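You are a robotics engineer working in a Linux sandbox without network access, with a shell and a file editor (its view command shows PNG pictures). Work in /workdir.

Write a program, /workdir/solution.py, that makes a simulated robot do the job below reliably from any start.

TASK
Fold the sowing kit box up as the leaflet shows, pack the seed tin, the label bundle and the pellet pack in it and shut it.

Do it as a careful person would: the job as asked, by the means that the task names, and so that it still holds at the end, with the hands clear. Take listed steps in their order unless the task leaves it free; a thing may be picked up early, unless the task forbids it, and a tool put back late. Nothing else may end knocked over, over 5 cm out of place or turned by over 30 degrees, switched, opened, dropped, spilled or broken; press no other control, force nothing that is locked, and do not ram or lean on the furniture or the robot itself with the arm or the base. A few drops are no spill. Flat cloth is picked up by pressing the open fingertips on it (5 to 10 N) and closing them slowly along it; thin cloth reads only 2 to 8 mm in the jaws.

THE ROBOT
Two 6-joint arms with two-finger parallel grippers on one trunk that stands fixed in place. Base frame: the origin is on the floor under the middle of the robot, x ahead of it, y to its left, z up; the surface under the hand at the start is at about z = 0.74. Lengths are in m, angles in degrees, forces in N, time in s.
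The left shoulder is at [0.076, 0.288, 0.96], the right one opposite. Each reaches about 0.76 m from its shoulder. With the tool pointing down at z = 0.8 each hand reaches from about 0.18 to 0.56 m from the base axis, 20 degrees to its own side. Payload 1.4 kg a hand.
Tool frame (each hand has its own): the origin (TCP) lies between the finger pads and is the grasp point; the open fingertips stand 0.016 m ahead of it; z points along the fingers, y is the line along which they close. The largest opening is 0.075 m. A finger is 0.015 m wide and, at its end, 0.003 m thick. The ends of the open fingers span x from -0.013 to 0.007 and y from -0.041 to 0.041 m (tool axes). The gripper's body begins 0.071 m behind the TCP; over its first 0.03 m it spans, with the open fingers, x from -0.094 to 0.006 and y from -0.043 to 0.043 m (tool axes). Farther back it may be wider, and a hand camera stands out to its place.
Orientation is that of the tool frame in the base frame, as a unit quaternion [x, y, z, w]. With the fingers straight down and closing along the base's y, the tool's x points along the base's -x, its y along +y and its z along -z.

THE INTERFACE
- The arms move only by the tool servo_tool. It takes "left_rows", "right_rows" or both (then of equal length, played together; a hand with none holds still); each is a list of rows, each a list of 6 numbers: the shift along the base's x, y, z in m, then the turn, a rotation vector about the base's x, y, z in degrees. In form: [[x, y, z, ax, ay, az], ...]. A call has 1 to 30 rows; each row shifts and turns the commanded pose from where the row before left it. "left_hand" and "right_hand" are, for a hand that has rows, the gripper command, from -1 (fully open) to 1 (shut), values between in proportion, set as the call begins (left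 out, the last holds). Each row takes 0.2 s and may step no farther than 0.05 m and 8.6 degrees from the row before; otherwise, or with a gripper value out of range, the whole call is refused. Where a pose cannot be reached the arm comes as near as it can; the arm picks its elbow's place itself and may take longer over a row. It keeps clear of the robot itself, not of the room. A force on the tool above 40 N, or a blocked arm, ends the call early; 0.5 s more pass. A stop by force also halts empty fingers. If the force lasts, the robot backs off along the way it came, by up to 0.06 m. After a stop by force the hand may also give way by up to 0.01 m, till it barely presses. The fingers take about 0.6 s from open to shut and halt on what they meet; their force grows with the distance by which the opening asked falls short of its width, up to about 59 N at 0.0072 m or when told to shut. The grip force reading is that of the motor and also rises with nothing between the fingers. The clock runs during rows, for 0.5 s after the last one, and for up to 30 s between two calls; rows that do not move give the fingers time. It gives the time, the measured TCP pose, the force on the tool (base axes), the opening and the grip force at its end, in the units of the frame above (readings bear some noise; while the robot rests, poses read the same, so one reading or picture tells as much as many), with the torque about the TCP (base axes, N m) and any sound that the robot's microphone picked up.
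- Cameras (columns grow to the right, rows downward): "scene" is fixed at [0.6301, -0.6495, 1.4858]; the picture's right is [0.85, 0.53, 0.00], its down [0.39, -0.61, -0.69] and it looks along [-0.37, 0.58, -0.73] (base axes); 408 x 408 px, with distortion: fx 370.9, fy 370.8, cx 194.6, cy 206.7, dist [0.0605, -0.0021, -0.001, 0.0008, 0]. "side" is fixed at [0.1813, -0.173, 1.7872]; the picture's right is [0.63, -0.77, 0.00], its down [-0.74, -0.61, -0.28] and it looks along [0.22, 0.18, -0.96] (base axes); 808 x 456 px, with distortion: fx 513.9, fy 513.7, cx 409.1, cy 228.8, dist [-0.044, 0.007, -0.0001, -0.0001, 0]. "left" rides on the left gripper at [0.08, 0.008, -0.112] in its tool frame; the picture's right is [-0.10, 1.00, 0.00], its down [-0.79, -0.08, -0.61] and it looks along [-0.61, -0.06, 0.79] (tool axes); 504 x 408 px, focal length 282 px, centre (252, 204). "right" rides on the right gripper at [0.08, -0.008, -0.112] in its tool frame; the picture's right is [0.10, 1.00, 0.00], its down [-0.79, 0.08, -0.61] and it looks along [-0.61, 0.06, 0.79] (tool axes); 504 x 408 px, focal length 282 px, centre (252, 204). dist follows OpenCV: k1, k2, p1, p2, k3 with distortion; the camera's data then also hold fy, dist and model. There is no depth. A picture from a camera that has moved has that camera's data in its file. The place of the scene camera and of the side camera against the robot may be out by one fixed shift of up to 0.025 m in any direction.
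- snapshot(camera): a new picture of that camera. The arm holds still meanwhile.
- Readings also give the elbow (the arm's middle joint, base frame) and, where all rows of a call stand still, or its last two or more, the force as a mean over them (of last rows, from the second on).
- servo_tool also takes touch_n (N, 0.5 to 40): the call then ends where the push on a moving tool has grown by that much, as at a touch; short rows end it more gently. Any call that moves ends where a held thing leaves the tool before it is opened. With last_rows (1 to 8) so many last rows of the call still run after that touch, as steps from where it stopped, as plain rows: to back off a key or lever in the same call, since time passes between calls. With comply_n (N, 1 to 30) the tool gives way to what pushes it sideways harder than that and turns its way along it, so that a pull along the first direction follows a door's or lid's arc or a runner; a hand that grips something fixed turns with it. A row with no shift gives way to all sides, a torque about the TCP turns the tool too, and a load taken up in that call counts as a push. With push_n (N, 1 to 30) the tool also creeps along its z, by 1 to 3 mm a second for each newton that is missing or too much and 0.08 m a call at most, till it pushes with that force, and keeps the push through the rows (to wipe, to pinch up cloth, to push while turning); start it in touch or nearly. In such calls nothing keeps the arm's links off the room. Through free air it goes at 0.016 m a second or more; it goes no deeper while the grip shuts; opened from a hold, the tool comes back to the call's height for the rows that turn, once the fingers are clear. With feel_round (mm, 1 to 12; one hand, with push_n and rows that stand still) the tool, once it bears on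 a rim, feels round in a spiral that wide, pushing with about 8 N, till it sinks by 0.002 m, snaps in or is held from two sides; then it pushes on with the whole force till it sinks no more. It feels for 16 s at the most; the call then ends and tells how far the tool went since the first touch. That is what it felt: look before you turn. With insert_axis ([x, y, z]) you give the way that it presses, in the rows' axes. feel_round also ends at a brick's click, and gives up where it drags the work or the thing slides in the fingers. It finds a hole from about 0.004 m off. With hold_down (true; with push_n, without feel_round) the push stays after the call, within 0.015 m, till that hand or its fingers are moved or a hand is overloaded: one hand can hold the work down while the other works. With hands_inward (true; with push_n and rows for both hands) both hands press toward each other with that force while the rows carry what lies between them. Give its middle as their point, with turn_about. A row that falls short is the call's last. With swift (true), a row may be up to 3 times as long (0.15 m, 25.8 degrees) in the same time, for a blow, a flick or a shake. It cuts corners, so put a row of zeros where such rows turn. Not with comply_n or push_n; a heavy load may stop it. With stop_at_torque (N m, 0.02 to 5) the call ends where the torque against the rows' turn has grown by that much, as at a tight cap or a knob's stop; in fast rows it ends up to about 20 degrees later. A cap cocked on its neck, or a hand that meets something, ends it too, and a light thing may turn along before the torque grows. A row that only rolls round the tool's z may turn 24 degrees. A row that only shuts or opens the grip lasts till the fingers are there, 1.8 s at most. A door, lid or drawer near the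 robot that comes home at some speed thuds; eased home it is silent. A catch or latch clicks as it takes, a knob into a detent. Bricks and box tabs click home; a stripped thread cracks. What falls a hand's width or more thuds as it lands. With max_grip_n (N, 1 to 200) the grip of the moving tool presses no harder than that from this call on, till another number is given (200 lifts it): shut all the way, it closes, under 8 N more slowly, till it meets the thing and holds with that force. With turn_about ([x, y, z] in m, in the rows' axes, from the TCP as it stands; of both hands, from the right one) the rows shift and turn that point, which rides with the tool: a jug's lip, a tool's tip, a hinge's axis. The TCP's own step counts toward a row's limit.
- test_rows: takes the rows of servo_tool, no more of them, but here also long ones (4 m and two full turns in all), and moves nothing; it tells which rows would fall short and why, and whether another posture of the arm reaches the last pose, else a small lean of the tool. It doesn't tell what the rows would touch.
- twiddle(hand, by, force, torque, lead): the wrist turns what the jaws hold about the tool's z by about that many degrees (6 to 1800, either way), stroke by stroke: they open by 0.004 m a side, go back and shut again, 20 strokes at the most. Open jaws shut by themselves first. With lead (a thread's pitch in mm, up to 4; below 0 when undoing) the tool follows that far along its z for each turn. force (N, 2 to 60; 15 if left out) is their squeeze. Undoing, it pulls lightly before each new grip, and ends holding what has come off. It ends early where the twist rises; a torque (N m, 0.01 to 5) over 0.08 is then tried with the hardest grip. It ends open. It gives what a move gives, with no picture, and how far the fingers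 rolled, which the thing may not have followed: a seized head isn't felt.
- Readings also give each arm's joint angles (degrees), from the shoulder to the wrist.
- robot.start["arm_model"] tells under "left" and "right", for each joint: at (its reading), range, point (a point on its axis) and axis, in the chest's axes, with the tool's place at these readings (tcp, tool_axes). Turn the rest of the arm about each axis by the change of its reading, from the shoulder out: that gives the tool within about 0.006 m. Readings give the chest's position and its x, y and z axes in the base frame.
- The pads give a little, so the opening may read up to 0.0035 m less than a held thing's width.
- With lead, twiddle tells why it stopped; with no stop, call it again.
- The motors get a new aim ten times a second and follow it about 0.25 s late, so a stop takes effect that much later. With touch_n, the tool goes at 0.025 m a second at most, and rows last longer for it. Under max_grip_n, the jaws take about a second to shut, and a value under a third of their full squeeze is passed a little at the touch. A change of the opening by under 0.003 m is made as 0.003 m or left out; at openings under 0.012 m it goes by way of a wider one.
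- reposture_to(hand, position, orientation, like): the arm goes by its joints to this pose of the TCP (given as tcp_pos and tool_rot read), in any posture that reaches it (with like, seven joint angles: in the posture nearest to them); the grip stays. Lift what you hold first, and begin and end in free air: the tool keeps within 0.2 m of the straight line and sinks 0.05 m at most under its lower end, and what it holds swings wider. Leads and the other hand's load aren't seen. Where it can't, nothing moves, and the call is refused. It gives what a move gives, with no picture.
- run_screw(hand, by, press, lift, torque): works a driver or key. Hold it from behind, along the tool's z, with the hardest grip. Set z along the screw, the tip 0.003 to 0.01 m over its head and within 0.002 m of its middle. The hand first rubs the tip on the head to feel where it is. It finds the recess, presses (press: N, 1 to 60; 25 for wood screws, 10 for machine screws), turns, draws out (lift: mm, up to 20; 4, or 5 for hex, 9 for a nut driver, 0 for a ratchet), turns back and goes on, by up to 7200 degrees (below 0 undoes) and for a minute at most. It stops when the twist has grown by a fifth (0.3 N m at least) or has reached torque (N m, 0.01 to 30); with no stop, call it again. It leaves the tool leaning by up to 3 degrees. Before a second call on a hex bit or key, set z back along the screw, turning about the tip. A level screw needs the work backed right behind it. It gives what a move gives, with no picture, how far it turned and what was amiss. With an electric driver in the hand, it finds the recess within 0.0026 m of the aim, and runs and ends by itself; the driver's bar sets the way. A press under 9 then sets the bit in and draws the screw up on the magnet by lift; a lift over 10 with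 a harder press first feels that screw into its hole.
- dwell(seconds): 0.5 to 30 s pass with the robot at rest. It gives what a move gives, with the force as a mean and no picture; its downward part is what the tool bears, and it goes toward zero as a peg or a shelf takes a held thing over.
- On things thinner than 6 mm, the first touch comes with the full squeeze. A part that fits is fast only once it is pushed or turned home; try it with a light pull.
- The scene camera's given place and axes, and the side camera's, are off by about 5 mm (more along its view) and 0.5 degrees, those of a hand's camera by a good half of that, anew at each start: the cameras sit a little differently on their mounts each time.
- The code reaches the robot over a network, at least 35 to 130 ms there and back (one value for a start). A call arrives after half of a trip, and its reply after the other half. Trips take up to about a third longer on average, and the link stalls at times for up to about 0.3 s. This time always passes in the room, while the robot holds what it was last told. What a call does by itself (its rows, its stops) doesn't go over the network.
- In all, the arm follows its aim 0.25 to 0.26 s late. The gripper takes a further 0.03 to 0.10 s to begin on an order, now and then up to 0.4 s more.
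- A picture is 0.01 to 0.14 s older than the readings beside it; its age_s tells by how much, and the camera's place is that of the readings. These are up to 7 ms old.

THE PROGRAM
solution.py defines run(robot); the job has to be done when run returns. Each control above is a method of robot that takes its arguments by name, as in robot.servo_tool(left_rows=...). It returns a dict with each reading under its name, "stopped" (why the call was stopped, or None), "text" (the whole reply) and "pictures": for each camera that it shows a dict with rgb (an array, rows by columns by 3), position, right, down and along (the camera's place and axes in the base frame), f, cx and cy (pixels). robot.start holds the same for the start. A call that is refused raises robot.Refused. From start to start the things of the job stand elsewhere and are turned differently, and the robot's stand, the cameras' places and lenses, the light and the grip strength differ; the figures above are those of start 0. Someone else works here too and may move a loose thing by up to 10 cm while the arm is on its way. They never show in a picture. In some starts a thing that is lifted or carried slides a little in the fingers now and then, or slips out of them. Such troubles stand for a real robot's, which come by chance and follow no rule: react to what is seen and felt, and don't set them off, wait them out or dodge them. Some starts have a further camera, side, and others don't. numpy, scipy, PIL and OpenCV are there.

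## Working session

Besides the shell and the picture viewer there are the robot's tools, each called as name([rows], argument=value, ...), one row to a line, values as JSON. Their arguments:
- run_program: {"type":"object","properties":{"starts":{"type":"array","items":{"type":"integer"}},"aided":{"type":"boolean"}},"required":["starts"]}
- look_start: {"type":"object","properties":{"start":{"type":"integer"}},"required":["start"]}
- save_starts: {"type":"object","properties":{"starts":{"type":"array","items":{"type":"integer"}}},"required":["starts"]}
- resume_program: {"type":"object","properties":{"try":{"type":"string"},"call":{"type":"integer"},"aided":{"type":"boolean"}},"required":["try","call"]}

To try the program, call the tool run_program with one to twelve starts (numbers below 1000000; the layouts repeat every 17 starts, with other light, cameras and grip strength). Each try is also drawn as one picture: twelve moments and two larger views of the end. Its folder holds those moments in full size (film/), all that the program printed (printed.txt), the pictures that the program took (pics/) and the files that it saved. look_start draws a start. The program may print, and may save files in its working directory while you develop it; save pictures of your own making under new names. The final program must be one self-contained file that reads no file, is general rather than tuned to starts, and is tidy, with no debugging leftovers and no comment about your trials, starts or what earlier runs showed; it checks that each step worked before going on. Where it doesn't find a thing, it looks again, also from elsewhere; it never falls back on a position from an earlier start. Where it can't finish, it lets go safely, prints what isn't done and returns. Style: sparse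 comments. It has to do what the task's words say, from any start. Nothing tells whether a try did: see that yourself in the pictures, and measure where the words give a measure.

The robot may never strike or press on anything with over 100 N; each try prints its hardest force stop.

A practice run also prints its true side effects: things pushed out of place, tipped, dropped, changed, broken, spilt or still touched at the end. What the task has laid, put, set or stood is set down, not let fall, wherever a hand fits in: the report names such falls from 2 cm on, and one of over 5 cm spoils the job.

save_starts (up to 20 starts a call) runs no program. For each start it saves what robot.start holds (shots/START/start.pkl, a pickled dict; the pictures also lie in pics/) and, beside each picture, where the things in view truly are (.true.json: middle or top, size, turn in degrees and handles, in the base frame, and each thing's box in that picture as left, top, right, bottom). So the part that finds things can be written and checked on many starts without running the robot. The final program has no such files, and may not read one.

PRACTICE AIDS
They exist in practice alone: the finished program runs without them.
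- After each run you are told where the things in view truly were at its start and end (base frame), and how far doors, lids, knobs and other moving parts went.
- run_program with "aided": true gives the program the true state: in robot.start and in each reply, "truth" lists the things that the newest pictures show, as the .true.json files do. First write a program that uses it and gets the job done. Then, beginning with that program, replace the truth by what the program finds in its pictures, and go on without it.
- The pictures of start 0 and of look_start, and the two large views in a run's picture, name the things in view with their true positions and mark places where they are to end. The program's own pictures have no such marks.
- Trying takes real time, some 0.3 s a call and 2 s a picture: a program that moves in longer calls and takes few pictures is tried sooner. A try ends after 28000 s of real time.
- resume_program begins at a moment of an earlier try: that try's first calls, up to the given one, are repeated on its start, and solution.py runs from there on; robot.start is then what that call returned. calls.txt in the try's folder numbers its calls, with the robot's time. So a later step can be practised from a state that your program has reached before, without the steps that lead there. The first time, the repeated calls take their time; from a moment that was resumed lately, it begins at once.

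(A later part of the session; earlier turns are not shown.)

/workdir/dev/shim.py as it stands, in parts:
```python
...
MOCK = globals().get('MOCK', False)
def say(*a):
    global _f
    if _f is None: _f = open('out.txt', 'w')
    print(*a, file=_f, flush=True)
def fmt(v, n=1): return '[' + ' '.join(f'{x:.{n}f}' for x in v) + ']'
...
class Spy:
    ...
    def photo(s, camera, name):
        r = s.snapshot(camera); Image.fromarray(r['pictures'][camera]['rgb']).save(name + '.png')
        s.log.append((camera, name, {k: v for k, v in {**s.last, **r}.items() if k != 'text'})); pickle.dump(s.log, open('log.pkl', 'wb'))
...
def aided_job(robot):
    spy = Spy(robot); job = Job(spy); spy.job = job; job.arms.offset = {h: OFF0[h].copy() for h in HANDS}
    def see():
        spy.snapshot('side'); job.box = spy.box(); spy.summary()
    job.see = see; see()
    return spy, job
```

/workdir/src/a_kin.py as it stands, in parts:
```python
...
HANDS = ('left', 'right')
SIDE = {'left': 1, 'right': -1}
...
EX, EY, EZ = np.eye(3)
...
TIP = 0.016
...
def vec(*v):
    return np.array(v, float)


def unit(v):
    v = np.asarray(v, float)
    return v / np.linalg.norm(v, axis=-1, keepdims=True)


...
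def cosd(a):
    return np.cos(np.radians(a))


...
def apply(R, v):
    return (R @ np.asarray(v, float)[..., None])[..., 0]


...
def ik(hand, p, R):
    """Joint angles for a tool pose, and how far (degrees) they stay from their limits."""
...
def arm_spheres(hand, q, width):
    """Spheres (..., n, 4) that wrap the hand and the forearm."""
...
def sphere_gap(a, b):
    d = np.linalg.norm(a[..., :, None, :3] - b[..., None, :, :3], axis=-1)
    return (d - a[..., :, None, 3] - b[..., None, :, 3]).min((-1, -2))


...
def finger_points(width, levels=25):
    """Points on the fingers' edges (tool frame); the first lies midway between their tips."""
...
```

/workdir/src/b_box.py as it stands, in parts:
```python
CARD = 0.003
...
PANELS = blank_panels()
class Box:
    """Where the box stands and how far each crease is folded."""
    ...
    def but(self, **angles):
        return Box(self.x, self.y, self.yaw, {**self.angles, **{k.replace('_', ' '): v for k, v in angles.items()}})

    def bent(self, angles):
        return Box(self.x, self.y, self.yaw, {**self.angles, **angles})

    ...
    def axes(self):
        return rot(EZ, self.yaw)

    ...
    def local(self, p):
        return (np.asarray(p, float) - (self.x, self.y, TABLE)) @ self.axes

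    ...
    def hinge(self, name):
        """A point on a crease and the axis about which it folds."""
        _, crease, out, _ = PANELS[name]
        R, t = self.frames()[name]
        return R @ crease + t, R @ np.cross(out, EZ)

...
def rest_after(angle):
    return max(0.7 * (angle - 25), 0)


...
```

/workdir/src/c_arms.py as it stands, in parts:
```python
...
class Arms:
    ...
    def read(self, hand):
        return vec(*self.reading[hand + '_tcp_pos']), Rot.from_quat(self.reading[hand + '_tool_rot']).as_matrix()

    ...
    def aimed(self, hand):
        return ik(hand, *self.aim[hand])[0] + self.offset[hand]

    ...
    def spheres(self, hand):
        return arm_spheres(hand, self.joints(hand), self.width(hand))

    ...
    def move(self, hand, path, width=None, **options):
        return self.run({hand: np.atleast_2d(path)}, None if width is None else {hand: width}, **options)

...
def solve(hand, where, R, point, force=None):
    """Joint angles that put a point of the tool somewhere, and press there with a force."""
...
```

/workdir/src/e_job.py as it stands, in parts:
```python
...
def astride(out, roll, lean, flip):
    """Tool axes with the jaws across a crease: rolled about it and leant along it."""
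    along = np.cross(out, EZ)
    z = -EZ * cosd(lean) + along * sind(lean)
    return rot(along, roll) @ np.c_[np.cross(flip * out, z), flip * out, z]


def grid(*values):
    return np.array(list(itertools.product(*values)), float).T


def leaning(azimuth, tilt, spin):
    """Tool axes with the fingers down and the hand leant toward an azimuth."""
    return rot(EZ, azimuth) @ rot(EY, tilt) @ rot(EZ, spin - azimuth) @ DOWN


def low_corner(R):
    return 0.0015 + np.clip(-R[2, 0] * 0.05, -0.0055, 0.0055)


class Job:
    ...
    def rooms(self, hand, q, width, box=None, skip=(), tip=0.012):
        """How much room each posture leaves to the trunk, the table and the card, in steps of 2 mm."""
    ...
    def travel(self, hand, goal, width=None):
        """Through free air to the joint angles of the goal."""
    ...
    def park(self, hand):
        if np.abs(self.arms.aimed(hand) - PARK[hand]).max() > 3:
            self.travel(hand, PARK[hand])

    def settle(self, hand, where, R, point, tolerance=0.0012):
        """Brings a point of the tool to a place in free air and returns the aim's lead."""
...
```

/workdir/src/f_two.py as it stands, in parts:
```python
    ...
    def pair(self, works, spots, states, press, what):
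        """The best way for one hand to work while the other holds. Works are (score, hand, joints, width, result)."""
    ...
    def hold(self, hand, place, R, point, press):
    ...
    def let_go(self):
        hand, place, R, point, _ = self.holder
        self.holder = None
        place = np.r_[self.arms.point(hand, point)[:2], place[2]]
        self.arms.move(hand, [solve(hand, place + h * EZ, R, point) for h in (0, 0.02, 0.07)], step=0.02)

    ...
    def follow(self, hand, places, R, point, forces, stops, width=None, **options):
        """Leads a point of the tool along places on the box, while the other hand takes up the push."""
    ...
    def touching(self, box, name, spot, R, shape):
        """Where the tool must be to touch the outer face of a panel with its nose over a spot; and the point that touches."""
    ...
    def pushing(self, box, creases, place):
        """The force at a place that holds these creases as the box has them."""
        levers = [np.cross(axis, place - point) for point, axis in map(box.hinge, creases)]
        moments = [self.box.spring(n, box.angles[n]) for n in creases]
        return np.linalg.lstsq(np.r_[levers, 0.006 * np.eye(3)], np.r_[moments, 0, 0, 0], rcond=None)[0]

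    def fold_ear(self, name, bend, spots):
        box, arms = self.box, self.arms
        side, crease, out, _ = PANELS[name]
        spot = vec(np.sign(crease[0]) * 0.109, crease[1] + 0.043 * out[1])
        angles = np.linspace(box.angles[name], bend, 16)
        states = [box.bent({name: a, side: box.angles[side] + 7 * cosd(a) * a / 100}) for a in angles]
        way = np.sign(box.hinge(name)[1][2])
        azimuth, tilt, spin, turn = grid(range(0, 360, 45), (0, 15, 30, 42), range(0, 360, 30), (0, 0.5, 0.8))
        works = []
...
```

resume_program(try="019_start0", call=108, aided=true)

```text
start 0: the program ran to its end; ended at 323 s after 50 calls; force stops 0; side effects: none; picture: runs/020_start0/film.png
truly, at the start (base frame, m): sowing kit box middle [0.406, 0.093, 0.741], turned 16.0 degrees; seed tin middle [0.613, -0.158, 0.75], turned 118.0 degrees; sowing kit box inside top [0.406, 0.094, 0.743], turned 16.0 degrees; label bundle middle [0.431, -0.2, 0.749], turned -17.0 degrees; pellet pack middle [0.342, -0.332, 0.75], turned -178.0 degrees; sowing kit box left side middle [0.305, 0.063, 0.741], turned to -0.0 degrees (shut 90.0, open 0.0); sowing kit box left back ear middle [0.277, 0.159, 0.741], turned to 0.0 degrees (shut 90.0, open 0.0); sowing kit box left front ear middle [0.334, -0.036, 0.741], turned to -0.0 degrees (shut 90.0, open 0.0); sowing kit box back wall middle [0.378, 0.189, 0.741], turned to -0.0 degrees (shut 90.0, open 0.0); sowing kit box front wall middle [0.435, -0.004, 0.741], turned to -0.0 degrees (shut 90.0, open 0.0); sowing kit box wall top middle [0.442, -0.03, 0.741], turned to -0.0 degrees (shut 90.0, open 0.0); sowing kit box inner wall middle [0.45, -0.056, 0.741], turned to 0.0 degrees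 (shut 90.0, open 0.0); sowing kit box right side middle [0.508, 0.122, 0.741], turned to -0.0 degrees (shut 90.0, open 0.0); sowing kit box left lid wing middle [0.258, 0.257, 0.741], turned to 0.0 degrees (shut 90.0, open 0.0); sowing kit box lid middle [0.351, 0.281, 0.741], turned to 0.0 degrees (shut 90.0, open 0.0); sowing kit box right back ear middle [0.479, 0.218, 0.741], turned to 0.0 degrees (shut 90.0, open 0.0)
truly, at the end (base frame, m): sowing kit box middle [0.404, 0.086, 0.742], turned 15.0 degrees; seed tin middle [0.613, -0.158, 0.75], turned 118.0 degrees; sowing kit box inside top [0.404, 0.087, 0.743], turned 15.0 degrees; label bundle middle [0.431, -0.2, 0.749], turned -17.0 degrees; pellet pack middle [0.342, -0.332, 0.75], turned -178.0 degrees; sowing kit box lid flap middle [0.328, 0.363, 0.742], turned to 0.1 degrees (shut 90.0, open 0.0); sowing kit box lid middle [0.352, 0.275, 0.741], turned to 0.0 degrees (shut 90.0, open 0.0); sowing kit box right lid wing middle [0.443, 0.303, 0.742], turned to 0.0 degrees (shut 90.0, open 0.0); sowing kit box left lid wing middle [0.259, 0.253, 0.742], turned to 0.1 degrees (shut 90.0, open 0.0); sowing kit box right back ear middle [0.449, 0.181, 0.775], turned to 75.6 degrees (shut 90.0, open 0.0); sowing kit box back wall middle [0.377, 0.183, 0.742], turned to -0.0 degrees (shut 90.0, open 0.0); sowing kit box left back ear middle [0.314, 0.142, 0.776], turned to 78.3 degrees (shut 90.0, open 0.0); sowing kit box right side middle [0.493, 0.11, 0.763], turned to 63.3 degrees (shut 90.0, open 0.0); sowing kit box left side middle [0.313, 0.061, 0.762], turned to 57.9 degrees (shut 90.0, open 0.0); leaflet middle [0.672, 0.172, 0.873], turned -79.0 degrees; sowing kit box inner wall middle [0.445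, -0.064, 0.742], turned to 0.1 degrees (shut 90.0, open 0.0)
truly, parts that move: sowing kit box left side turns from 90 (shut) to 0 (open) degrees: -0 at the start, -0 to 136.6 on the way, 57.9 at the end; sowing kit box left back ear turns from 90 (shut) to 0 (open) degrees: 0 at the start, -1.2 to 152.7 on the way, 78.3 at the end; sowing kit box left front ear turns from 90 (shut) to 0 (open) degrees: -0 at the start, -1.2 to 148.4 on the way, 75.1 at the end; sowing kit box back wall turns from 90 (shut) to 0 (open) degrees: -0 at the start, -1.3 to 1.3 on the way, -0 at the end; sowing kit box front wall turns from 90 (shut) to 0 (open) degrees: -0 at the start, -0.1 to 3.4 on the way, -0 at the end; sowing kit box wall top turns from 90 (shut) to 0 (open) degrees: -0 at the start, -0.1 to 0.4 on the way, 0.4 at the end; sowing kit box inner wall turns from 90 (shut) to 0 (open) degrees: 0 at the start, 0 to 0.1 on the way, 0.1 at the end; sowing kit box right side turns from 90 (shut) to 0 (open) degrees: -0 at the start, -0 to 144.8 on the way, 63.3 at the end
```

```bash
cd /workdir; ./o
```

```text
== box 404 86 15.1 LS=72 LBE=-1 RS=80 RBE=-5
pair the left front ear 20.0
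left front ear right 270.0 30.0 300.0 0.0 hold left [0.0 60.0 3.0] [-0.00 -0.00 1.00]
#2 L[-6 64 74] w0 f[1 -1 -0]
#3 L[-4 63 13] w0 f[2 -1 -1] 
#4 L[-6 64 3] w0 f[1 -1 -2] 
#5 L[-6 65 1] w0 f[0 1 -17] 
#6 R[-118 -117 69] w0 f[-0 -1 -0] 
#7 R[-118 -117 20] w0 f[0 1 -0] 
#8 L[-6 64 2] w0 f[-1 0 -18] R[-51 -86 44] w0 f[-0 1 -1] LS=77 LFE=78
   at 8 err [-0.5 -4.9 -4.6] slid [-0.4 -0.9 0.0] ff [0.5 1.9 0.2]
#9 L[-6 64 1] w0 f[-1 -1 -20] R[-67 -51 40] w0 f[-0 -0 -1] LS=63 LFE=129
   at 13 err [9.8 -2.9 2.3] slid [-0.0 -0.7 0.0] ff [-1.4 2.3 -0.6]
#10 L[-6 65 1] w0 f[0 0 -20] R[-76 -42 36] w0 f[-1 0 -0] LS=61 LFE=148
   at 15 err [9.3 0.4 3.4] slid [0.5 -0.2 0.0] ff [-2.1 1.8 -1.1]
#11 R[-55 -96 87] w0 f[-1 -0 1] LFE=75
== box 404 86 15.2 LS=61 LFE=75 LBE=-1 RS=80 RFE=-5 RBE=-5
pair the right front ear 19.2
right front ear right 270.0 42.0 120.0 0.0 hold left [-0.0 60.0 3.0] [0.00 0.26 0.97]
#13 L[-6 65 72] w0 f[-1 0 0] 
#14 R[-159 -440 242] w0 f[-1 0 0] 
#15 L[-6 55 73] w0 f[-1 0 0] 
#16 L[-4 54 15] w0 f[-0 -1 -1] 
#17 L[-6 57 4] w0 f[1 0 -2] 
#18 L[-5 59 1] w0 f[0 1 -18] 
#19 R[129 -113 73] w0 f[2 1 -0] 
#20 R[130 -113 25] w0 f[1 1 -1] 
#21 L[-7 57 1] w0 f[-1 0 -18] R[45 -91 34] w0 f[-0 1 0] RS=87 RFE=74
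   at 8 err [0.7 -4.8 0.3] slid [-1.3 -1.8 0.0] ff [-0.4 1.4 0.1]
#22 L[-7 57 1] w0 f[-0 -0 -16] R[57 -47 49] w0 f[3 2 -0] RS=72 RFE=127
   at 13 err [-6.9 -7.7 -10.9] slid [-1.8 -1.8 0.0] ff [1.3 2.2 -0.4]
#23 L[-7 57 1] w0 f[-1 -0 -16] R[70 -40 42] w0 f[3 0 -0] RS=68 RFE=142
   at 15 err [-7.7 -1.5 -6.1] slid [-1.7 -1.7 0.0] ff [2.3 1.8 -0.8]
#24 R[50 -102 81] w0 f[2 0 1] RFE=73
== box 404 86 15.2 LS=61 LFE=75 LBE=-1 RS=68 RFE=73 RBE=-5
pair the left back ear 14.9
left back ear left 90.0 42.0 270.0 0.0 hold right [0.0 -100.0 3.0] [-0.00 -0.26 0.97]
#26 L[-8 56 74] w0 f[0 0 0]  box 404 86 15.1
#27 L[41 292 245] w0 f[-2 -1 -0] 
#28 R[0 -94 77] w0 f[3 0 -0] 
#29 R[-1 -94 77] w0 f[1 -0 -1] 
#30 R[-1 -93 17] w0 f[-1 1 -1] 
#31 R[-5 -96 3] w0 f[2 1 -2] 
#32 R[-6 -99 -1] w0 f[-0 -0 -20] 
#33 L[-131 114 56] w0 f[0 0 0] 
#34 L[-131 113 7] w0 f[1 -0 -1] 
#35 L[-59 91 47] w0 f[2 -1 -0] R[-7 -96 -1] w0 f[0 -1 -16] FW=3 BW=-1 LS=77 LBE=70 box 404 85 15.2 tilt3
   at 8 err [-0.7 4.3 -2.4] slid [-0.9 1.9 0.0] ff [0.4 -1.5 0.2]
#36 L[-72 51 48] w0 f[1 -1 -0] R[-7 -96 -1] w0 f[0 0 -18] FW=0 BW=0 LS=60 LBE=134 box 404 86 15.1
   at 13 err [6.3 3.3 -2.8] slid [-0.3 2.3 0.0] ff [-1.2 -2.2 -0.8]
#37 L[-83 43 41] w0 f[-0 -1 -1] R[-7 -96 -1] w0 f[2 1 -18] LS=58 LBE=153
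   at 15 err [6.3 -0.3 -0.6] slid [-0.2 2.4 0.0] ff [-1.8 -1.8 -1.4]
#38 L[-65 102 91] w0 f[1 -0 1] LBE=78 box 404 86 15.2
== box 404 86 15.2 LS=58 LFE=75 LBE=78 RS=68 RFE=73 RBE=-5
pair the right back ear 19.7
right back ear left 135.0 30.0 60.0 0.0 hold right [0.0 -100.0 3.0] [-0.00 -0.26 0.97]
#40 L[132 110 64] w0 f[1 -0 -1] 
#41 L[133 109 14] w0 f[-1 -0 -1] 
#42 L[52 88 43] w0 f[-1 -1 -0] R[-7 -96 -1] w0 f[1 -0 -18] FW=1 BW=-1 RS=85 RBE=78 box 404 86 15.2 tilt1
   at 8 err [1.8 6.1 -1.7] slid [-0.5 2.4 0.0] ff [-0.5 -1.8 0.2]
#43 L[67 52 49] w0 f[1 -1 -0] R[-8 -96 -1] w0 f[-1 -0 -18] FW=0 RS=72 RBE=130 box 404 86 15.2
   at 13 err [-7.9 3.0 -6.4] slid [-1.4 2.6 0.0] ff [1.2 -2.1 -0.6]
#44 L[77 41 43] w0 f[-1 -1 -0] R[-9 -96 -1] w0 f[-1 -1 -17] BW=0 RS=62 RBE=149
   at 15 err [-8.5 1.5 -4.0] slid [-2.3 2.5 0.0] ff [2.3 -2.1 -1.3]
#45 L[56 97 88] w0 f[1 0 -0] RS=63 RBE=76
== box 404 86 15.2 LS=58 LFE=75 LBE=78 RS=63 RFE=73 RBE=76
#47 R[-9 -97 73] w0 f[-3 -0 1]  box 404 86 15.0
#48 L[39 292 244] w0 f[1 0 1]  box 404 86 15.1
#49 R[-158 -442 246] w0 f[-2 1 0] 
== box 404 86 15.1 LS=58 LFE=75 LBE=78 RS=63 RFE=73 RBE=76
```

View /workdir/runs/020_start0/film.png

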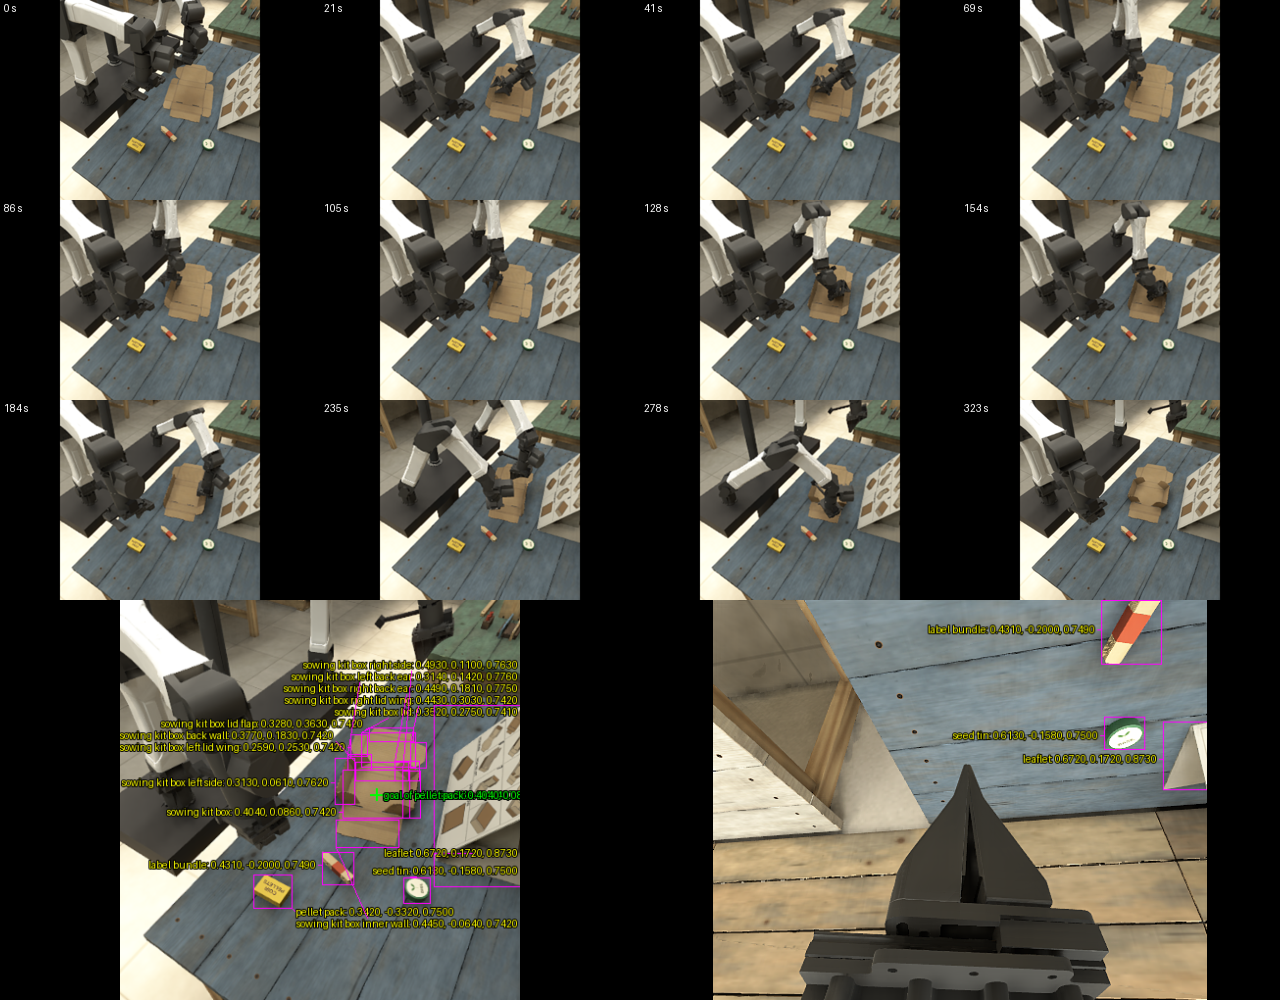

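```bash
cd /workdir; python - <<'E'
s=open('src/f_two.py').read()
a=s.index('    def fold_ear(')
s=s[:a]+'''    def take_hold(self, stance, hand, q, width):
        """Keeps the present hold where it leaves room for the other hand's path, else takes the new one."""
        if self.holder:
            here = self.box.local(self.holder[1])
            near = sphere_gap(arm_spheres(hand, q, width), self.arms.spheres(self.holder[0])).min() < 0.025
            if self.holder[0] == hand or near or np.linalg.norm(here - self.box.local(stance[1])) > 0.03:
                self.let_go()
        if not self.holder:
            self.park(hand)
            self.hold(*stance)

    def push(self, name, states, spot, creases, spots, stops, press=20):
        """Pushes a panel through these states with shut fingers."""
        box, arms = self.box, self.arms
        angles = vec(*[s.angles[name] for s in states])
        way = box.hinge(name)[1][2]
        turns = (0, 0.5, 0.8) if abs(way) > 0.5 else (0,)
        azimuth, tilt, spin, turn = grid(range(0, 360, 45), (0, 15, 30, 42), range(0, 360, 30), turns)
        shape, works = finger_points(0), []
        for hand in HANDS:
            keep = np.arange(len(spin))
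            score = np.full(len(spin), 20.0)
            cost = 2 * turn + 0.05 * tilt
            joints = np.zeros((len(spin), 6, 6))
            for k, n in enumerate(np.linspace(0, len(states) - 1, 6).round().astype(int)):
                R = leaning(azimuth[keep], tilt[keep], spin[keep] + way * turn[keep] * angles[n])
                p, point = self.touching(states[n], name, spot, R, shape)
                joints[keep, k], margin = ik(hand, p, R)
                ok = margin > 4
                keep, margin, point = keep[ok], margin[ok], point[ok]
                room = self.rooms(hand, joints[keep, k], 0, states[n], [name], tip=-1)
                score[keep] = np.minimum(score[keep], np.minimum(margin, room))
                cost[keep] += 60 * np.linalg.norm(point - shape[0], axis=1)
                keep = keep[score[keep] > 2]
            works += [(score[i] + 8 - cost[i], hand, joints[i], 0, (hand, i)) for i in keep]
        (hand, i), stance = self.pair(works, spots, states[::4], press, 'the ' + name)
        say(name, hand, azimuth[i], tilt[i], spin[i], turn[i], 'hold', stance[0], fmt(box.local(stance[1]) * 1e3), fmt(-stance[2][:, 2], 2))
        R = leaning(azimuth[i], tilt[i], spin[i] + way * turn[i] * angles)
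        p, point = map(np.concatenate, zip(*[self.touching(s, name, spot, r[None], shape) for s, r in zip(states, R)]))
        places = p + apply(R, point)
        forces = [self.pushing(s, creases, c) for s, c in zip(states, places)]
        self.take_hold(stance, hand, ik(hand, p, R)[0], 0)
        start = places[0] - 0.016 * states[0].frames()[name][0][:, 2]
        self.travel(hand, solve(hand, start + 0.05 * EZ, R[0], point[0]), 0)
        arms.move(hand, solve(hand, start, R[0], point[0]), step=0.015)
        self.follow(hand, places, R, point, forces, stops)
        back = np.flatnonzero(angles > rest_after(angles[-1]) - 35)[::-1]
        path = [solve(hand, places[k], R[k], point[k]) for k in back]
        last = back[-1]
        arms.move(hand, path + [solve(hand, places[last] + 0.05 * EZ, R[last], point[last])], step=0.02)

    def fold_ear(self, name, bend, spots):
        box = self.box
        side, crease, out, _ = PANELS[name]
        spot = vec(np.sign(crease[0]) * 0.109, crease[1] + 0.043 * out[1])
        states = [box.bent({name: a, side: box.angles[side] + 7 * cosd(a) * a / 100}) for a in np.linspace(box.angles[name], bend, 16)]
        self.push(name, states, spot, [name], spots, (0, 8, 13, 15))
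        box.angles[name] = rest_after(bend)

    def right_side(self, name, spots):
        box = self.box
        states = [box.bent({name: a}) for a in np.linspace(box.angles[name] - 10, 94, 7)]
        self.push(name, states, vec(np.sign(PANELS[name][1][0]) * 0.118, 0), [name], spots, (0, 6))

    def front(self, wall, over):
        return self.box.bent({'front wall': wall, 'wall top': over / 2, 'inner wall': over / 2})

    def astride_works(self, out, states, places, rolls, points, widths, skip):
        """The ways to lead a finger along places with the jaws across a crease."""
        works = []
        for hand, flip, lean in itertools.product(HANDS, (1, -1), range(-40, 41, 10)):
            R = self.box.axes @ astride(out, rolls, lean, flip)
            point = points * (1, flip, 1) + low_corner(R[0]) * EX
            q, margin = ik(hand, places - apply(R, point), R)
            if margin.min() > 3:
                room = min(self.rooms(hand, a, w, s, skip) for a, w, s in zip(q, widths, states))
                works.append((min(margin.min(), room, 20) - 0.2 * abs(lean), hand, q, max(widths), (hand, R, point, q, lean)))
        return works

    def raise_front(self, spots):
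        box, arms = self.box, self.arms
        creases = ['front wall', 'wall top', 'inner wall']
        knots = vec((0, 0), (8, 12), (16, 24), (25, 35), (38, 42), (52, 48), (66, 56), (78, 68), (86, 84), (88, 100), (88, 120))
        wall, over = (np.interp(np.arange(0, 10.1, 0.5), range(11), k) for k in knots.T)
        slope = wall + over
        states = [self.front(a, b) for a, b in zip(wall, over)]
        width = 0.04
        rolls = np.interp(slope, (0, 60, 120), (-7, -7, -12))
        depth = np.interp(slope, (0, 50, 83), (0.0015, 0.0015, 0.012))
        past = slope > 83
        frames = [s.frames()['inner wall'] for s in states]
        places = vec(*[t + R @ (0, -0.1778 + d * p, CARD / 2 * (a < 50)) for (R, t), d, p, a in zip(frames, depth, past, slope)])
        points = np.c_[0 * depth, 0 * depth + width / 2, TIP - depth * ~past]
        works = self.astride_works(-EY, states, places, rolls, points, [width] * len(states), creases)
        (hand, R, point, q, lean), stance = self.pair(works, spots, states[::5], 25, 'the front wall')
        say('front', hand, lean, 'hold', stance[0], fmt(box.local(stance[1]) * 1e3), fmt(-stance[2][:, 2], 2))
        preload = np.interp(slope, (0, 30, 70), (7, 6, 0))
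        forces = [self.pushing(s, creases, c) + f * unit(box.hinge('front wall')[0] - c) for s, c, f in zip(states, places, preload)]
        self.take_hold(stance, hand, q, width)
        start = places[0] - 0.008 * box.axes[:, 1]
        self.travel(hand, solve(hand, start + 0.06 * EZ, R[0], point[0]), width)
        lead = self.settle(hand, start + 0.008 * EZ, R[0], point[0], 0.003)
        arms.move(hand, solve(hand, start + lead, R[0], point[0], -2 * EZ), step=0.004)
        arms.move(hand, solve(hand, places[0], R[0], point[0], forces[0] - 1.5 * EZ), step=0.008)
        self.follow(hand, places, R, point, forces, (0, 2, 4, 6, 8, 10, 12, 14, 16, 18, 20))
        path = [solve(hand, places[k] - 0.01 * frames[k][0][:, 2], R[k], point[k]) for k in range(20, 7, -1)]
        arms.move(hand, path + [solve(hand, places[8] + 0.04 * EZ, R[8], point[8])], step=0.02)
'''
open('src/f_two.py','w').write(s)
s=open('src/b_box.py').read()
s=s.replace("return max(0.7 * (angle - 25), 0)","return float(np.clip(0.62 * (angle - 18), 0, 78))")
open('src/b_box.py','w').write(s)
E
cat > dev/t4.py <<'E'
def run(robot):
    spy,job=aided_job(robot)
    if MOCK: job.box=Box(.404,.086,15.1).but(left_side=58,right_side=63,left_front_ear=75,right_front_ear=75,left_back_ear=75,right_back_ear=75)
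    spots=[(0,0.04),(0.03,0.04),(-0.03,0.04)]
    for name in ('left side','right side'):
        job.right_side(name,spots+[(0,0.1),(0,0.15),(0,-0.1)])
        if not MOCK: job.see()
    job.raise_front(spots);job.see();spy.photo('right','a');spy.photo('scene','b')
E
time ./mk dev/t4.py; grep -v '^#' /tmp/dry/out.txt; tail -3 runs/020_start0/calls.txt | cut -c1-200
```

```text
dry ok, calls 44
== box 406 93 16.3 
pair the left side 16.9
left side right 270.0 42.0 90.0 0.0 hold left [30.0 40.0 3.0] [0.18 0.18 0.97]
   at 6 err [-66.7 5.3 -21.1] slid [-25.9 5.7 0.0] ff [5.6 0.0 -0.2]
pair the right side 17.9
right side left 90.0 42.0 0.0 0.0 hold right [0.0 40.0 3.0] [-0.47 -0.47 0.74]
   at 6 err [66.0 1.3 -0.0] slid [29.0 2.5 0.0] ff [-5.8 -0.0 -0.1]
pair the front wall 5.2
front right -10 hold left [0.0 40.0 3.0] [-0.47 0.47 0.74]
   at 2 err [8.7 -66.6 -3.3] slid [8.6 -19.6 0.0] ff [-0.0 7.8 -1.2]
   at 4 err [-3.8 -29.0 3.2] slid [7.6 -17.2 0.0] ff [-0.0 6.8 -2.0]
   at 6 err [-7.6 -10.8 0.4] slid [5.1 -11.2 0.0] ff [0.0 4.4 -1.0]
   at 8 err [-3.6 -9.9 0.4] slid [4.2 -9.3 0.0] ff [0.0 3.7 -1.1]
   at 10 err [2.3 -20.1 5.9] slid [5.3 -11.8 0.0] ff [0.0 4.7 -3.3]
   at 12 err [-0.5 -9.5 6.6] slid [4.6 -10.1 0.0] ff [-0.0 4.0 -4.1]
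   at 14 err [0.8 -4.0 7.2] slid [3.8 -8.3 0.0] ff [-0.0 3.3 -4.9]
   at 16 err [3.1 2.7 10.8] slid [2.9 -6.4 0.0] ff [-0.0 2.5 -6.0]
   at 18 err [5.5 6.2 15.6] slid [2.3 -5.0 0.0] ff [-0.0 2.0 -7.1]
   at 20 err [8.9 9.7 22.6] slid [1.6 -3.5 0.0] ff [-0.0 1.4 -8.8]
== box 406 93 16.3 
156 319.4 s servo_tool
157 322.9 s servo_tool
158 323.0 s snapshot
real	0m5.879s
user	0m5.365s
sys	0m0.590s
```

resume_program(try="020_start0", call=158, aided=true)

```text
start 0: the program ran to its end; ended at 429 s after 49 calls; force stops 0; side effects: kit box is still touched; picture: runs/021_start0/film.png
truly, at the start (base frame, m): sowing kit box middle [0.406, 0.093, 0.741], turned 16.0 degrees; seed tin middle [0.613, -0.158, 0.75], turned 118.0 degrees; sowing kit box inside top [0.406, 0.094, 0.743], turned 16.0 degrees; label bundle middle [0.431, -0.2, 0.749], turned -17.0 degrees; pellet pack middle [0.342, -0.332, 0.75], turned -178.0 degrees; sowing kit box left side middle [0.305, 0.063, 0.741], turned to -0.0 degrees (shut 90.0, open 0.0); sowing kit box left back ear middle [0.277, 0.159, 0.741], turned to 0.0 degrees (shut 90.0, open 0.0); sowing kit box left front ear middle [0.334, -0.036, 0.741], turned to -0.0 degrees (shut 90.0, open 0.0); sowing kit box back wall middle [0.378, 0.189, 0.741], turned to -0.0 degrees (shut 90.0, open 0.0); sowing kit box front wall middle [0.435, -0.004, 0.741], turned to -0.0 degrees (shut 90.0, open 0.0); sowing kit box wall top middle [0.442, -0.03, 0.741], turned to -0.0 degrees (shut 90.0, open 0.0); sowing kit box inner wall middle [0.45, -0.056, 0.741], turned to 0.0 degrees (shut 90.0, open 0.0); sowing kit box right side middle [0.508, 0.122, 0.741], turned to -0.0 degrees (shut 90.0, open 0.0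); sowing kit box left lid wing middle [0.258, 0.257, 0.741], turned to 0.0 degrees (shut 90.0, open 0.0); sowing kit box lid middle [0.351, 0.281, 0.741], turned to 0.0 degrees (shut 90.0, open 0.0); sowing kit box right back ear middle [0.479, 0.218, 0.741], turned to 0.0 degrees (shut 90.0, open 0.0)
truly, at the end (base frame, m): sowing kit box middle [0.403, 0.085, 0.741], turned 15.0 degrees; seed tin middle [0.613, -0.158, 0.75], turned 118.0 degrees; sowing kit box inside top [0.402, 0.087, 0.743], turned 15.0 degrees; label bundle middle [0.431, -0.2, 0.749], turned -17.0 degrees; pellet pack middle [0.342, -0.332, 0.75], turned -178.0 degrees; sowing kit box back wall middle [0.376, 0.182, 0.741], turned to 0.2 degrees (shut 90.0, open 0.0); sowing kit box left back ear middle [0.321, 0.144, 0.772], turned to 78.2 degrees (shut 90.0, open 0.0); sowing kit box right back ear middle [0.439, 0.178, 0.769], turned to 75.5 degrees (shut 90.0, open 0.0); sowing kit box left side middle [0.317, 0.062, 0.765], turned to 72.7 degrees (shut 90.0, open 0.0); sowing kit box right side middle [0.485, 0.107, 0.765], turned to 80.2 degrees (shut 90.0, open 0.0); sowing kit box left front ear middle [0.364, -0.016, 0.772], turned to 60.6 degrees (shut 90.0, open 0.0); sowing kit box right front ear middle [0.48, 0.021, 0.77], turned to 72.4 degrees (shut 90.0, open 0.0); sowing kit box wall top middle [0.436, -0.039, 0.742], turned to -0.8 degrees (shut 90.0, open 0.0); sowing kit box front wall middle [0.429, -0.012, 0.742], turned to 0.8 degrees (shut 90.0, open 0.0); sowing kit box inner wall middle [0.443, -0.065, 0.742], turned to -0.5 degrees (shut 90.0, open 0.0); sowing kit box lid middle [0.351, 0.274, 0.742], turned to -0.2 degrees (shut 90.0, open 0.0)
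truly, parts that move: sowing kit box left side turns from 90 (shut) to 0 (open) degrees: -0 at the start, -0 to 92.1 on the way, 72.7 at the end; sowing kit box left back ear turns from 90 (shut) to 0 (open) degrees: 0 at the start, -1.1 to 152.7 on the way, 78.2 at the end; sowing kit box left front ear turns from 90 (shut) to 0 (open) degrees: -0 at the start, -1.1 to 148.4 on the way, 60.6 at the end; sowing kit box back wall turns from 90 (shut) to 0 (open) degrees: -0 at the start, -1.3 to 0.2 on the way, 0.2 at the end; sowing kit box front wall turns from 90 (shut) to 0 (open) degrees: -0 at the start, -0.1 to 11.5 on the way, 0.8 at the end; sowing kit box wall top turns from 90 (shut) to 0 (open) degrees: -0 at the start, -0.8 to 9 on the way, -0.8 at the end; sowing kit box inner wall turns from 90 (shut) to 0 (open) degrees: 0 at the start, -0.5 to 8.1 on the way, -0.5 at the end; sowing kit box right side turns from 90 (shut) to 0 (open) degrees: -0 at the start, -0 to 92.1 on the way, 80.2 at the end
```

```bash
cd /workdir; ./o
```

```text
== box 404 86 15.1 LS=58 LBE=78 RS=63 RBE=76
pair the left side 16.8
left side right 270.0 42.0 90.0 0.0 hold left [30.0 40.0 3.0] [0.18 0.18 0.97]
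#2 L[30 35 78] w0 f[1 0 -0]
#3 L[29 35 16] w0 f[0 1 -1] 
#4 L[30 35 4] w0 f[2 -1 -1] 
#5 L[31 35 1] w0 f[1 -1 -19] 
#6 R[-137 1 54] w0 f[0 0 0] 
#7 R[-137 1 5] w0 f[1 2 -6] 
#8 L[29 33 1] w0 f[-4 1 -18] R[-79 4 46] w0 f[6 -0 -2] LS=92
   at 6 err [-8.2 -6.2 -7.7] slid [-2.4 -2.0 0.0] ff [5.6 -0.0 -0.2]
#9 R[-127 1 61] w0 f[-1 -1 0] LS=73
== box 404 86 15.1 LS=73 LFE=75 LBE=78 RS=63 RFE=73 RBE=76
pair the right side 17.6
right side left 90.0 42.0 330.0 0.0 hold right [0.0 40.0 3.0] [-0.00 -0.50 0.87]
#11 L[28 36 73] w0 f[1 0 1] RFE=72
#12 L[42 295 246] w0 f[-2 1 -1] 
#13 R[-4 46 78] w0 f[1 0 -1] 
#14 R[-3 47 18] w0 f[1 -0 -1] 
#15 R[-8 42 7] w0 f[2 1 -4] 
#16 R[-6 46 10] w0 f[0 1 -0]  box 405 87 15.2 stopped in row 11 (right hand): the arm was blocked (hand on something outside); the commanded pose is now the measured one
#17 L[131 -0 63] w0 f[1 -1 -0] 
#18 L[145 -6 30] w0 f[3 -0 -2]  the left forearm leant on something, up to 7 N: 
#19 L[84 -1 35] w0 f[-6 1 -1] R[-14 40 -1] w0 f[4 0 -23] RS=92 box 404 86 15.1 the left forearm leant on something, up to 7 N: 
   at 6 err [-6.9 -6.5 3.8] slid [-9.5 -7.6 0.0] ff [-5.4 0.0 -0.2]
#20 L[118 0 66] w0 f[-1 0 0] RS=80
== box 404 86 15.1 LS=73 LFE=75 LBE=78 RS=80 RFE=72 RBE=76
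pair the front wall 3.0
front right -40 hold left [0.0 40.0 3.0] [-0.47 0.47 0.74]
#22 R[-24 33 61] w0 f[-1 -1 1]  box 403 85 15.1
#23 R[-85 -382 199] w0 f[0 -0 -0] 
#24 R[-166 -446 233] w0 f[-1 -0 -0] 
#25 L[6 38 77] w0 f[-0 0 1] 
#26 L[7 36 17] w0 f[-0 0 -1] 
#27 L[1 41 6] w0 f[2 -1 -5] 
#28 L[-4 48 0] w0 f[-1 0 -22] 
#29 R[-3 -171 57] w40 f[0 1 -0] 
#30 R[-3 -171 7] w40 f[3 1 -2] 
#31 R[-3 -170 6] w40 f[5 1 -7] 
#32 R[-2 -170 6] w40 f[7 3 -10] 
#33 R[-2 -170 6] w40 f[10 2 -12] 
#34 R[-2 -169 4] w40 f[15 4 -23] 
#35 R[-3 -166 6] w41 f[6 9 -12] 
#36 L[-4 46 1] w0 f[0 -4 -21] R[-4 -153 16] w40 f[0 6 -1] FW=3 WT=2 IW=1 box 403 85 15.0
   at 2 err [9.9 -4.1 15.5] slid [-0.5 -2.3 0.0] ff [-0.0 7.6 -1.2]
#37 L[-5 46 1] w0 f[-1 -4 -22] R[-4 -147 43] w40 f[-2 5 1] FW=12 WT=9 IW=8
   at 4 err [9.0 0.6 11.1] slid [-1.2 -1.9 0.0] ff [-0.0 6.7 -2.0]
#38 L[-5 47 1] w0 f[-1 0 -19] R[-2 -127 58] w40 f[-1 -0 -0] FW=1 WT=-1 IW=0
   at 6 err [9.0 -3.2 11.1] slid [-1.2 -1.5 0.0] ff [-0.0 4.3 -0.9]
#39 L[-5 47 0] w0 f[-1 -1 -21] R[5 -95 80] w40 f[-0 0 1] 
   at 8 err [5.2 -11.9 2.5] slid [-1.0 -1.0 0.0] ff [0.0 3.6 -1.0]
#40 L[-5 47 1] w0 f[-0 -1 -20] R[-15 -73 75] w40 f[1 1 0] 
   at 10 err [18.1 -12.7 14.1] slid [-1.1 -1.4 0.0] ff [-0.0 4.6 -3.2]
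#41 L[-5 47 0] w0 f[0 -1 -22] R[-19 -58 75] w40 f[0 1 0] 
   at 12 err [22.9 -3.0 16.0] slid [-1.0 -1.3 0.0] ff [-0.0 4.0 -4.1]
#42 L[-5 47 0] w0 f[-1 1 -21] R[-23 -41 62] w40 f[1 0 0] 
   at 14 err [27.3 2.8 22.4] slid [-1.0 -1.2 0.0] ff [0.0 3.3 -4.9]
#43 L[-5 47 0] w0 f[-2 -0 -20] R[-27 -30 41] w40 f[-0 0 -1] 
   at 16 err [31.1 5.9 29.0] slid [-1.0 -1.1 0.0] ff [0.0 2.5 -6.0]
#44 L[-4 48 0] w0 f[1 -0 -22] R[-30 -27 23] w40 f[2 1 -1] 
   at 18 err [35.3 7.0 35.4] slid [-0.4 -0.4 0.0] ff [0.0 2.0 -7.1]
#45 L[-5 47 0] w0 f[-1 -1 -23] R[-32 -30 11] w40 f[3 0 -6] LFE=61
   at 20 err [36.9 6.8 34.7] slid [-0.9 -1.0 0.0] ff [0.0 1.4 -8.8]
#46 R[1 -113 107] w40 f[-0 0 -0] 
== box 403 85 15.0 FW=1 WT=-1 LS=73 LFE=61 LBE=78 RS=80 RFE=72 RBE=76
```

```bash
cd /workdir; cat > dev/p1.py <<'E'
def run(robot):
    spy,job=aided_job(robot);spy.verbose=False;arms=job.arms;arms.offset={h:np.zeros(6) for h in HANDS}
    rng=np.random.default_rng(1);rec=[]
    job.park('left');job.park('right')
    for k in range(8):
        base={}
        for h in HANDS:
            while True:
                R=leaning(rng.uniform(0,360),rng.uniform(0,40),rng.uniform(0,360));p=vec(rng.uniform(.28,.48),SIDE[h]*rng.uniform(.18,.3),rng.uniform(.84,.88))
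                q,m=ik(h,p,R)
                if m>10 and job.rooms(h,q,.075)>10: base[h]=q;break
        arms.run({h:np.linspace(arms.aimed(h),base[h],12) for h in HANDS},step=.045,turn=8)
        for j in range(9):
            prev={h:arms.aimed(h) for h in HANDS};m0={h:arms.joints(h) for h in HANDS}
            size=(2.5,2.5,1,1,.4,2.5,1,.4,.4)[j]
            arms.run({h:[prev[h]+rng.choice((-1,1),6)*size*rng.uniform(.6,1,6)] for h in HANDS},step=.012)
            for h in HANDS: rec.append((h,prev[h],m0[h],arms.aimed(h),arms.joints(h),arms.reading[h+'_force']))
    pickle.dump(rec,open('rec.pkl','wb'))
E
./mk dev/p1.py
```

```text
dry ok, calls 83
```

run_program(starts=[0,4], aided=true)

```text
start 0: the program ran to its end; ended at 117 s after 83 calls; force stops 0; side effects: none; picture: runs/022_start0/film.png
truly, at the start (base frame, m): sowing kit box middle [0.406, 0.093, 0.741], turned 16.0 degrees; seed tin middle [0.613, -0.158, 0.75], turned 118.0 degrees; sowing kit box inside top [0.406, 0.094, 0.743], turned 16.0 degrees; label bundle middle [0.431, -0.2, 0.749], turned -17.0 degrees; pellet pack middle [0.342, -0.332, 0.75], turned -178.0 degrees; sowing kit box left side middle [0.305, 0.063, 0.741], turned to -0.0 degrees (shut 90.0, open 0.0); sowing kit box left back ear middle [0.277, 0.159, 0.741], turned to 0.0 degrees (shut 90.0, open 0.0); sowing kit box left front ear middle [0.334, -0.036, 0.741], turned to -0.0 degrees (shut 90.0, open 0.0); sowing kit box back wall middle [0.378, 0.189, 0.741], turned to -0.0 degrees (shut 90.0, open 0.0); sowing kit box front wall middle [0.435, -0.004, 0.741], turned to -0.0 degrees (shut 90.0, open 0.0); sowing kit box wall top middle [0.442, -0.03, 0.741], turned to -0.0 degrees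 (shut 90.0, open 0.0); sowing kit box inner wall middle [0.45, -0.056, 0.741], turned to 0.0 degrees (shut 90.0, open 0.0); sowing kit box right side middle [0.508, 0.122, 0.741], turned to -0.0 degrees (shut 90.0, open 0.0); sowing kit box left lid wing middle [0.258, 0.257, 0.741], turned to 0.0 degrees (shut 90.0, open 0.0); sowing kit box lid middle [0.351, 0.281, 0.741], turned to 0.0 degrees (shut 90.0, open 0.0); sowing kit box right back ear middle [0.479, 0.218, 0.741], turned to 0.0 degrees (shut 90.0, open 0.0)
truly, at the end (base frame, m): sowing kit box middle [0.406, 0.093, 0.741], turned 16.0 degrees; seed tin middle [0.613, -0.158, 0.75], turned 118.0 degrees; sowing kit box inside top [0.406, 0.094, 0.743], turned 16.0 degrees; label bundle middle [0.431, -0.2, 0.749], turned -17.0 degrees; pellet pack middle [0.342, -0.332, 0.75], turned -178.0 degrees; sowing kit box right back ear middle [0.479, 0.218, 0.741], turned to 0.0 degrees (shut 90.0, open 0.0); sowing kit box right lid wing middle [0.441, 0.311, 0.741], turned to 0.0 degrees (shut 90.0, open 0.0); sowing kit box right side middle [0.508, 0.122, 0.741], turned to -0.0 degrees (shut 90.0, open 0.0); sowing kit box back wall middle [0.378, 0.189, 0.741], turned to -0.0 degrees (shut 90.0, open 0.0); leaflet middle [0.672, 0.172, 0.873], turned -79.0 degrees; sowing kit box lid middle [0.351, 0.281, 0.741], turned to 0.0 degrees (shut 90.0, open 0.0); sowing kit box right front ear middle [0.536, 0.024, 0.741], turned to -0.0 degrees (shut 90.0, open 0.0); sowing kit box left front ear middle [0.334, -0.036, 0.741], turned to -0.0 degrees (shut 90.0, open 0.0); sowing kit box left back ear middle [0.277, 0.159, 0.741], turned to 0.0 degrees (shut 90.0, open 0.0); sowing kit box lid flap middle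 [0.325, 0.368, 0.741], turned to 0.0 degrees (shut 90.0, open 0.0); sowing kit box left lid wing middle [0.258, 0.257, 0.741], turned to 0.0 degrees (shut 90.0, open 0.0)
truly, parts that move: sowing kit box left side turns from 90 (shut) to 0 (open) degrees: -0 at the start, -0 to -0 on the way, -0 at the end; sowing kit box left back ear turns from 90 (shut) to 0 (open) degrees: 0 at the start, 0 to 0 on the way, 0 at the end; sowing kit box left front ear turns from 90 (shut) to 0 (open) degrees: -0 at the start, -0 to -0 on the way, -0 at the end; sowing kit box back wall turns from 90 (shut) to 0 (open) degrees: -0 at the start, -0 to -0 on the way, -0 at the end; sowing kit box front wall turns from 90 (shut) to 0 (open) degrees: -0 at the start, -0 to -0 on the way, -0 at the end; sowing kit box wall top turns from 90 (shut) to 0 (open) degrees: -0 at the start, -0 to -0 on the way, -0 at the end; sowing kit box inner wall turns from 90 (shut) to 0 (open) degrees: 0 at the start, 0 to 0 on the way, 0 at the end; sowing kit box right side turns from 90 (shut) to 0 (open) degrees: -0 at the start, -0 to -0 on the way, -0 at the end

start 4: the program ran to its end; ended at 117 s after 83 calls; force stops 0; side effects: none; picture: runs/022_start4/film.png
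truly, at the start (base frame, m): sowing kit box middle [0.396, 0.126, 0.741], turned -4.0 degrees; seed tin middle [0.64, -0.06, 0.75], turned 154.0 degrees; sowing kit box inside top [0.396, 0.128, 0.743], turned -4.0 degrees; label bundle middle [0.54, -0.19, 0.749], turned 154.0 degrees; pellet pack middle [0.535, -0.094, 0.75], turned -54.0 degrees; sowing kit box left side middle [0.29, 0.133, 0.741], turned to -0.0 degrees (shut 90.0, open 0.0); sowing kit box inner wall middle [0.385, -0.029, 0.741], turned to 0.0 degrees (shut 90.0, open 0.0); sowing kit box left back ear middle [0.297, 0.233, 0.741], turned to 0.0 degrees (shut 90.0, open 0.0); sowing kit box wall top middle [0.387, -0.002, 0.741], turned to -0.0 degrees (shut 90.0, open 0.0); sowing kit box left front ear middle [0.283, 0.031, 0.741], turned to -0.0 degrees (shut 90.0, open 0.0); sowing kit box back wall middle [0.402, 0.227, 0.741], turned to -0.0 degrees (shut 90.0, open 0.0); sowing kit box front wall middle [0.389, 0.025, 0.741], turned to -0.0 degrees (shut 90.0, open 0.0); sowing kit box left lid wing middle [0.314, 0.331, 0.741], turned to 0.0 degrees (shut 90.0, open 0.0); sowing kit box right front ear middle [0.494, 0.017, 0.741], turned to -0.0 degrees (shut 90.0, open 0.0); sowing kit box lid middle [0.409, 0.322, 0.741], turned to 0.0 degrees (shut 90.0, open 0.0); sowing kit box right side middle [0.501, 0.119, 0.741], turned to -0.0 degrees (shut 90.0, open 0.0)
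truly, at the end (base frame, m): sowing kit box middle [0.396, 0.126, 0.741], turned -4.0 degrees; seed tin middle [0.64, -0.06, 0.75], turned 154.0 degrees; sowing kit box inside top [0.396, 0.128, 0.743], turned -4.0 degrees; label bundle middle [0.54, -0.19, 0.749], turned 154.0 degrees; pellet pack middle [0.535, -0.094, 0.75], turned -54.0 degrees; sowing kit box right back ear middle [0.507, 0.219, 0.741], turned to 0.0 degrees (shut 90.0, open 0.0); sowing kit box back wall middle [0.402, 0.227, 0.741], turned to -0.0 degrees (shut 90.0, open 0.0); sowing kit box right lid wing middle [0.504, 0.319, 0.741], turned to 0.0 degrees (shut 90.0, open 0.0); sowing kit box right side middle [0.501, 0.119, 0.741], turned to -0.0 degrees (shut 90.0, open 0.0); sowing kit box lid middle [0.409, 0.322, 0.741], turned to 0.0 degrees (shut 90.0, open 0.0); sowing kit box left back ear middle [0.297, 0.233, 0.741], turned to 0.0 degrees (shut 90.0, open 0.0); sowing kit box lid flap middle [0.415, 0.413, 0.741], turned to 0.0 degrees (shut 90.0, open 0.0); sowing kit box left lid wing middle [0.314, 0.331, 0.741], turned to 0.0 degrees (shut 90.0, open 0.0); sowing kit box right front ear middle [0.494, 0.017, 0.741], turned to -0.0 degrees (shut 90.0, open 0.0); sowing kit box left side middle [0.29, 0.133, 0.741], turned to -0.0 degrees (shut 90.0, open 0.0); sowing kit box front wall middle [0.389, 0.025, 0.741], turned to -0.0 degrees (shut 90.0, open 0.0)
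truly, parts that move: sowing kit box left side turns from 90 (shut) to 0 (open) degrees: -0 at the start, -0 to -0 on the way, -0 at the end; sowing kit box inner wall turns from 90 (shut) to 0 (open) degrees: 0 at the start, 0 to 0 on the way, 0 at the end; sowing kit box left back ear turns from 90 (shut) to 0 (open) degrees: 0 at the start, 0 to 0 on the way, 0 at the end; sowing kit box wall top turns from 90 (shut) to 0 (open) degrees: -0 at the start, -0 to -0 on the way, -0 at the end; sowing kit box left front ear turns from 90 (shut) to 0 (open) degrees: -0 at the start, -0 to -0 on the way, -0 at the end; sowing kit box back wall turns from 90 (shut) to 0 (open) degrees: -0 at the start, -0 to -0 on the way, -0 at the end; sowing kit box front wall turns from 90 (shut) to 0 (open) degrees: -0 at the start, -0 to -0 on the way, -0 at the end; sowing kit box left lid wing turns from 90 (shut) to 0 (open) degrees: 0 at the start, 0 to 0 on the way, 0 at the end
```

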